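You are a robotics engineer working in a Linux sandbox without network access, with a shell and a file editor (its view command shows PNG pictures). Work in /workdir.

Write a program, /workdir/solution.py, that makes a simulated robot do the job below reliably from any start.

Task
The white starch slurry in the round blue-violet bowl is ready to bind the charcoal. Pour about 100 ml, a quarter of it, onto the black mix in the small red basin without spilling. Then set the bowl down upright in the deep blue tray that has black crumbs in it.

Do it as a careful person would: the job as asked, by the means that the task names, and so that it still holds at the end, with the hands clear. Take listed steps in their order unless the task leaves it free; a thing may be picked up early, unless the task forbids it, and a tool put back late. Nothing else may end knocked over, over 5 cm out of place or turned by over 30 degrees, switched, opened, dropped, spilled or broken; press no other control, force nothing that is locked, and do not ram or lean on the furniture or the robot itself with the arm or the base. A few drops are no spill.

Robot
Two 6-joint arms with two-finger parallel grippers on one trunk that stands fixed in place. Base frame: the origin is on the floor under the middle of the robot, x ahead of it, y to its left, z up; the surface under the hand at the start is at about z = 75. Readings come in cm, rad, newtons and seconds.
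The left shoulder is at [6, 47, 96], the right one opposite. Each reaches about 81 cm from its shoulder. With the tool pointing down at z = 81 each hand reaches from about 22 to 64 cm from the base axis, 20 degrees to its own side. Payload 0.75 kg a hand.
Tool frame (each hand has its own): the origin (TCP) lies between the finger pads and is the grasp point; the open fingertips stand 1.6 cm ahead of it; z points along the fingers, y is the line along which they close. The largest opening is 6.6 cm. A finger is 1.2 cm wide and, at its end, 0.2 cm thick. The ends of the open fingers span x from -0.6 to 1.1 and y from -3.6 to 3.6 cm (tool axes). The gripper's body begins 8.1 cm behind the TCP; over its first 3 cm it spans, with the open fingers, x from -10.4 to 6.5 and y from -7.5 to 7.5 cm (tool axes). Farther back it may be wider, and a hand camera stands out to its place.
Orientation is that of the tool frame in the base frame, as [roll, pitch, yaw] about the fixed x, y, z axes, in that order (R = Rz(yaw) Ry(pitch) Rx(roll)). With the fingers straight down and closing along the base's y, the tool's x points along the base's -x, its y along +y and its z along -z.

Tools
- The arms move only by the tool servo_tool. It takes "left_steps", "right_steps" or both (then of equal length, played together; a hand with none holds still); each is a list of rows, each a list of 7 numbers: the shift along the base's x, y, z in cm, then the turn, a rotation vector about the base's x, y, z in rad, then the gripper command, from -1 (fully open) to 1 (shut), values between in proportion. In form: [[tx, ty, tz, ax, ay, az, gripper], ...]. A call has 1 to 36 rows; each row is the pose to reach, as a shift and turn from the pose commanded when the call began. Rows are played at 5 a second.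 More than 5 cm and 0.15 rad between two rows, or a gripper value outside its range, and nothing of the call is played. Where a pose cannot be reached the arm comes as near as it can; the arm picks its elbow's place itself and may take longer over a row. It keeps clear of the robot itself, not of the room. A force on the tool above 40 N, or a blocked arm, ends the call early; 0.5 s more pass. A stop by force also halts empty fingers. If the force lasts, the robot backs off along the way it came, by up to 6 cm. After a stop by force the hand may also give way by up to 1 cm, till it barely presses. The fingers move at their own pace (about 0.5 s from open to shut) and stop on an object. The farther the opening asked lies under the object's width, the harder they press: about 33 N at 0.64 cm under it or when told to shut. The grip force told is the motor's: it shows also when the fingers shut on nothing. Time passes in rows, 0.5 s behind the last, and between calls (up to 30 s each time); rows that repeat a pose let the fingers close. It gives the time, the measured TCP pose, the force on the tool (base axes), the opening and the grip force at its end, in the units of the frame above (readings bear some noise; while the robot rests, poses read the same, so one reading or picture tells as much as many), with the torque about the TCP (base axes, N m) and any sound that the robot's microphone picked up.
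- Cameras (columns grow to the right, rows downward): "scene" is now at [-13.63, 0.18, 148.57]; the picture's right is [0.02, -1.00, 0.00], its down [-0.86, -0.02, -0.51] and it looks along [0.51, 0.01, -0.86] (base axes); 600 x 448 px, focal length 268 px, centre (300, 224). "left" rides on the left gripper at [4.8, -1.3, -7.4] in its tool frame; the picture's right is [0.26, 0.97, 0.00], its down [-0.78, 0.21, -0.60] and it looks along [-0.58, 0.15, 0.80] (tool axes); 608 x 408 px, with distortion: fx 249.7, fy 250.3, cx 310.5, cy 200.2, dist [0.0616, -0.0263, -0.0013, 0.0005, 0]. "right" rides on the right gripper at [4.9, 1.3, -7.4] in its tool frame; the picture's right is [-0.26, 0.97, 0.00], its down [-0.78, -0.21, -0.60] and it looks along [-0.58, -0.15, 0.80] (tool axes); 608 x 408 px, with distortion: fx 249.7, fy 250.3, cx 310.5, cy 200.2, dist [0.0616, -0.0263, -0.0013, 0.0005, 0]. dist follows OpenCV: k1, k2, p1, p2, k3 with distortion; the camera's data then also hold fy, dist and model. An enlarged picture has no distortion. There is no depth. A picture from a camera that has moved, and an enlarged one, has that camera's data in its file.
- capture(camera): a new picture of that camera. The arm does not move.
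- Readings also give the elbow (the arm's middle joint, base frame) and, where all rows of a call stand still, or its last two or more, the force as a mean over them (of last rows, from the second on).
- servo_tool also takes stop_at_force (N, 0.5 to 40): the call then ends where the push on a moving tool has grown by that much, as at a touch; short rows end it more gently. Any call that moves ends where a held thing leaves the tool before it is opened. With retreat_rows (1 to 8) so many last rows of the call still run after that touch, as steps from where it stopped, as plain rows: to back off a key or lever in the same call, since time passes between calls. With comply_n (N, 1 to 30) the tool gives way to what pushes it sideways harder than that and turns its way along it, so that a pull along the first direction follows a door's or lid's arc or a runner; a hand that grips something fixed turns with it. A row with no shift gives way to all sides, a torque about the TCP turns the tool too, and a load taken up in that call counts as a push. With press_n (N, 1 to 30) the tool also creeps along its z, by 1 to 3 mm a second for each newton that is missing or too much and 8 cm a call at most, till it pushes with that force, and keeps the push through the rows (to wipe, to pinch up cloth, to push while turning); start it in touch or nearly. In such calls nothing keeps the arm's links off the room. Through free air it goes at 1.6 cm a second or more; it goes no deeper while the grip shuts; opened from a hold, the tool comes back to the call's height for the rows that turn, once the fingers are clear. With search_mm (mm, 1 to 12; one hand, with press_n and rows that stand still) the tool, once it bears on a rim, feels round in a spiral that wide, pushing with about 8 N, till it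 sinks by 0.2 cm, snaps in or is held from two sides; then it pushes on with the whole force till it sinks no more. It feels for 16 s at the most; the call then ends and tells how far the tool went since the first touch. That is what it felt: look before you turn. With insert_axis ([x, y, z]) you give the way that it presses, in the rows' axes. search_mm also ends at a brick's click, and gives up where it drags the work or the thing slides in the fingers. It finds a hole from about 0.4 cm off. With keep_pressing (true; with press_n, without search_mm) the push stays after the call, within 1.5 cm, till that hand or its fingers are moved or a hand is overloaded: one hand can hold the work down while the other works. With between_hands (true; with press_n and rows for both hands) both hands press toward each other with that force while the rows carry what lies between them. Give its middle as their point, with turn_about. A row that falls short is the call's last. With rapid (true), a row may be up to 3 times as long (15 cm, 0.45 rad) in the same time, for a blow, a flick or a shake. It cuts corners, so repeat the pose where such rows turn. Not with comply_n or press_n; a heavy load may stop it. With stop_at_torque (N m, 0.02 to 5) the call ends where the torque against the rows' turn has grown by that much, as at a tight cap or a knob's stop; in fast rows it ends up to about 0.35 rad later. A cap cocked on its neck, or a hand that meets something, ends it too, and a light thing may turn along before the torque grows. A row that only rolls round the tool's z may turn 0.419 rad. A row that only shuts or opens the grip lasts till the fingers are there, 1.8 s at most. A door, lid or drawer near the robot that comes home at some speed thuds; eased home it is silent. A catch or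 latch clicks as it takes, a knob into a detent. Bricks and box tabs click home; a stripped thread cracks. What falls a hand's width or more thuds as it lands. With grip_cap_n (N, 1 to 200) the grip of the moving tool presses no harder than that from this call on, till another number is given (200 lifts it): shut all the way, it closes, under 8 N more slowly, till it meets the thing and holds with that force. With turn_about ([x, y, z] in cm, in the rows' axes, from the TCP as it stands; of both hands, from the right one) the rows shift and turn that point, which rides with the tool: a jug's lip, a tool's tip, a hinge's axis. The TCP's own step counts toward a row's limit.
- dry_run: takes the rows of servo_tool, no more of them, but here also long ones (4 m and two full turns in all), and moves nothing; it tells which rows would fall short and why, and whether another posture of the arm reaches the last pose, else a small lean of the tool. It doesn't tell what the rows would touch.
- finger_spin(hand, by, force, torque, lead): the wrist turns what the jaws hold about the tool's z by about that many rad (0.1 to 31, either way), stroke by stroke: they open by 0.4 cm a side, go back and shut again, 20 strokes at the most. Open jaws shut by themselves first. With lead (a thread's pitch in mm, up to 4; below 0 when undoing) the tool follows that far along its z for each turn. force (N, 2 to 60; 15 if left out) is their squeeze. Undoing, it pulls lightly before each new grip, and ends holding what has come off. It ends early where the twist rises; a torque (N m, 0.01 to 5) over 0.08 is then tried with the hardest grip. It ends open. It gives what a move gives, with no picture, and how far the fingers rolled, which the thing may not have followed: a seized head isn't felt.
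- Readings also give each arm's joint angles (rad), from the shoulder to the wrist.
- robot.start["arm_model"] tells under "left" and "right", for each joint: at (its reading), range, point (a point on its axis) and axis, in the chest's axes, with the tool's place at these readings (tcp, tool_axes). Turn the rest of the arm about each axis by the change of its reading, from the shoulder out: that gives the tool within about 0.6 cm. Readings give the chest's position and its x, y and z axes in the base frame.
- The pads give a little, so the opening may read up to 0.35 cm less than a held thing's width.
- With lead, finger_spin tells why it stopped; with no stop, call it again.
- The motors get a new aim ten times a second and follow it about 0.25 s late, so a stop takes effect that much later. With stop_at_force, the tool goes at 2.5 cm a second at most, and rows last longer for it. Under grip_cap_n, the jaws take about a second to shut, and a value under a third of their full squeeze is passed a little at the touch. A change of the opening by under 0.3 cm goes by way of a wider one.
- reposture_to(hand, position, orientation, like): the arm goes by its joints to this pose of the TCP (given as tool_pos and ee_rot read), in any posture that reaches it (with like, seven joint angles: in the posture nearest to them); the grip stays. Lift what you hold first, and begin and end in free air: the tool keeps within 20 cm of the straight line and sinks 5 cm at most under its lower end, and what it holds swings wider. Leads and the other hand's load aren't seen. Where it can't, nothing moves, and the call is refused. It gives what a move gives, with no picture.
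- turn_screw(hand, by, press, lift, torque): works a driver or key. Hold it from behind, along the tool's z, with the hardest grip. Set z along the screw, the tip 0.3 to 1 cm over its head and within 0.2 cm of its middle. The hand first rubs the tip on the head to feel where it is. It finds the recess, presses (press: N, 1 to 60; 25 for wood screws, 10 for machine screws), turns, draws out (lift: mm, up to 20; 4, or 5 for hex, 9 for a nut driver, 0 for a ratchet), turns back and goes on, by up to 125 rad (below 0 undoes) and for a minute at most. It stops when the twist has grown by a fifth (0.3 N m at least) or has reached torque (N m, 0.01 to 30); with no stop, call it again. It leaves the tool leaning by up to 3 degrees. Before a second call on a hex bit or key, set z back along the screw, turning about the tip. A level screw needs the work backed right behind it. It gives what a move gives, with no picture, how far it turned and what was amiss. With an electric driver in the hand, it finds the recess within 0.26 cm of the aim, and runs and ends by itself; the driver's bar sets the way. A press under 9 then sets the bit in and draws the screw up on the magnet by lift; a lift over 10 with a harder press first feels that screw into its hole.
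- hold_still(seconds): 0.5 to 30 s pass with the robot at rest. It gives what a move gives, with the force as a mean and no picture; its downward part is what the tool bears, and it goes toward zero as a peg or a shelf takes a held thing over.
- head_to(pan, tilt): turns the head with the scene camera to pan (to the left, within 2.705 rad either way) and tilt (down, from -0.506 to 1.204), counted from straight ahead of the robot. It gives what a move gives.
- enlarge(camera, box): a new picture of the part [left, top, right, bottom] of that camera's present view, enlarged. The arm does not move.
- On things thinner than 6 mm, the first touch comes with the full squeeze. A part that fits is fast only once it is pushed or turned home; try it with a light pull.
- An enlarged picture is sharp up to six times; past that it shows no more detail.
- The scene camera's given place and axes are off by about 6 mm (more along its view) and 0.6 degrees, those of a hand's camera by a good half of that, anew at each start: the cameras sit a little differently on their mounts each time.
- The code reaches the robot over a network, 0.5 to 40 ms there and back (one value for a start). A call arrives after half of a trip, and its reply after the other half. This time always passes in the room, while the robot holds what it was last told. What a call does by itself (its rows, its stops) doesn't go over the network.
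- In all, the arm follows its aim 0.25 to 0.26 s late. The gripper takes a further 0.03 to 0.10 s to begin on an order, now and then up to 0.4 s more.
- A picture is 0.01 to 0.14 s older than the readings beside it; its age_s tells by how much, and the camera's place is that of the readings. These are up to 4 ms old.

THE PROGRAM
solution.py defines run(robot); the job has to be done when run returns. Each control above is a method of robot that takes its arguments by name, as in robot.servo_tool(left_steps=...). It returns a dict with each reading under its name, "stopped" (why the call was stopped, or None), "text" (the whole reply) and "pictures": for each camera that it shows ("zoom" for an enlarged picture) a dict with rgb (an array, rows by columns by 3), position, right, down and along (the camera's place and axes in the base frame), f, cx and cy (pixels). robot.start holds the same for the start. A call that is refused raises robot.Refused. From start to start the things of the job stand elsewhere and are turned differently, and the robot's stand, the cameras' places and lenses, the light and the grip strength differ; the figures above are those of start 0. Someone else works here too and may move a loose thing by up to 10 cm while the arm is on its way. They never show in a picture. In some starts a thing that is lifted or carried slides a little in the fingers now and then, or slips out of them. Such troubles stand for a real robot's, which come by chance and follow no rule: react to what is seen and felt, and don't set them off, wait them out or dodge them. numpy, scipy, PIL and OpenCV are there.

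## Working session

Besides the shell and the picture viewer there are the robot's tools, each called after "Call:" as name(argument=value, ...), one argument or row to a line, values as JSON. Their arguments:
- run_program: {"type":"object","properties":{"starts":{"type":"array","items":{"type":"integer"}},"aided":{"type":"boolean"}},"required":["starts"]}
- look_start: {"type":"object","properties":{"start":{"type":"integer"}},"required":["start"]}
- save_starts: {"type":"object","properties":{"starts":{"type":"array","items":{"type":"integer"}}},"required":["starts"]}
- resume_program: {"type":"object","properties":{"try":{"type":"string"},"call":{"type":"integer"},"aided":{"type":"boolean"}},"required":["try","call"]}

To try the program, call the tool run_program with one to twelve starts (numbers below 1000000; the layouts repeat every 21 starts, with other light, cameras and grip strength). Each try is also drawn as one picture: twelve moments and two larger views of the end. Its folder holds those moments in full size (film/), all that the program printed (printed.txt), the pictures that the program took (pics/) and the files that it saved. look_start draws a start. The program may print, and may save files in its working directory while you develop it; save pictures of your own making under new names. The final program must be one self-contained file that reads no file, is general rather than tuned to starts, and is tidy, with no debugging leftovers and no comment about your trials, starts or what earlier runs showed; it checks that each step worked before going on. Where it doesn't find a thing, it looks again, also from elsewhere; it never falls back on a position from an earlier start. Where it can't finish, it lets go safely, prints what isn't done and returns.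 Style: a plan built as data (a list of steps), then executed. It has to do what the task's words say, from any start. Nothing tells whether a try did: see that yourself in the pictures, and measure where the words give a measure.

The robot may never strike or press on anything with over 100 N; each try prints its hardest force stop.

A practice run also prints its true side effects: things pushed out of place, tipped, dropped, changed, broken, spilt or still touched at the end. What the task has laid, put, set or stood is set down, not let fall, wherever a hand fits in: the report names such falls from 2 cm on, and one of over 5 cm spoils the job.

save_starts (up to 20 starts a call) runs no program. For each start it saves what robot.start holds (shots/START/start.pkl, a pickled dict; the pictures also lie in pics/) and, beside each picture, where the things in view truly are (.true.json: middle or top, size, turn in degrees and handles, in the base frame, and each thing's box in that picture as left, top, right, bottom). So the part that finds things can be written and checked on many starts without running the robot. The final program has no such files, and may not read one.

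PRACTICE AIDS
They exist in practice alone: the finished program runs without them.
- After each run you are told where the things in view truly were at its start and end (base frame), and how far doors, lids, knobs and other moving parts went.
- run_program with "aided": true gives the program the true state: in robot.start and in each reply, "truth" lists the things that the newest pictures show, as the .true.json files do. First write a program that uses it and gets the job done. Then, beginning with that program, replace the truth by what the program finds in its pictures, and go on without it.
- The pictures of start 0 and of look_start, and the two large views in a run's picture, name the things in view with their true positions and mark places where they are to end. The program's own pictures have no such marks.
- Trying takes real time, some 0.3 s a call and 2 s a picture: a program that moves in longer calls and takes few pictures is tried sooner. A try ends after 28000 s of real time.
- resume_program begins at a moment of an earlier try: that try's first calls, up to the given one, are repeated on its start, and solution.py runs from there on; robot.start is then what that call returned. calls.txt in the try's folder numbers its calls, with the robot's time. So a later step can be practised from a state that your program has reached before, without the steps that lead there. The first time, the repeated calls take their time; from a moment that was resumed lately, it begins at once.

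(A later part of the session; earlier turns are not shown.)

View /workdir/m.png

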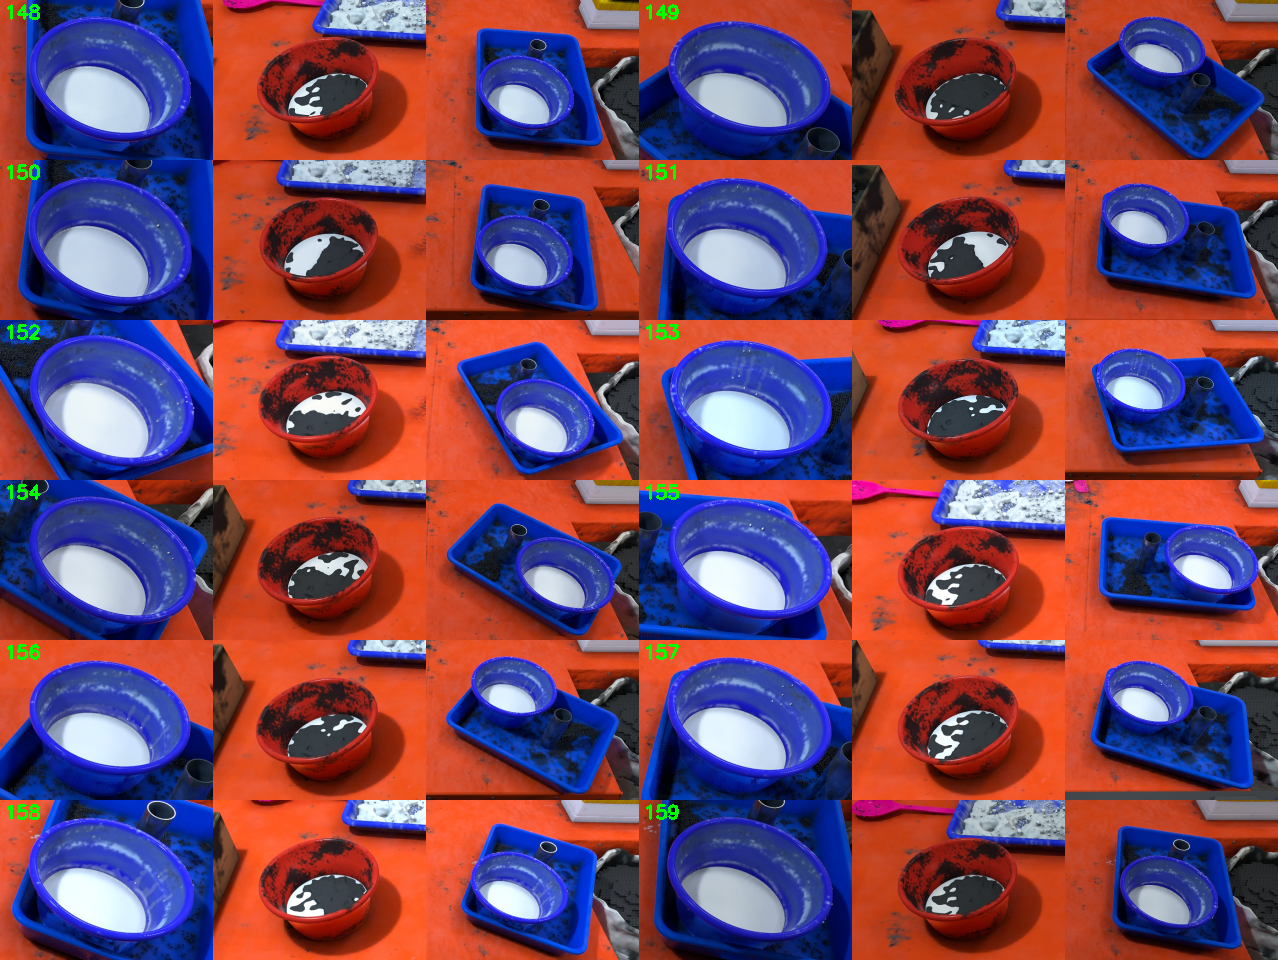

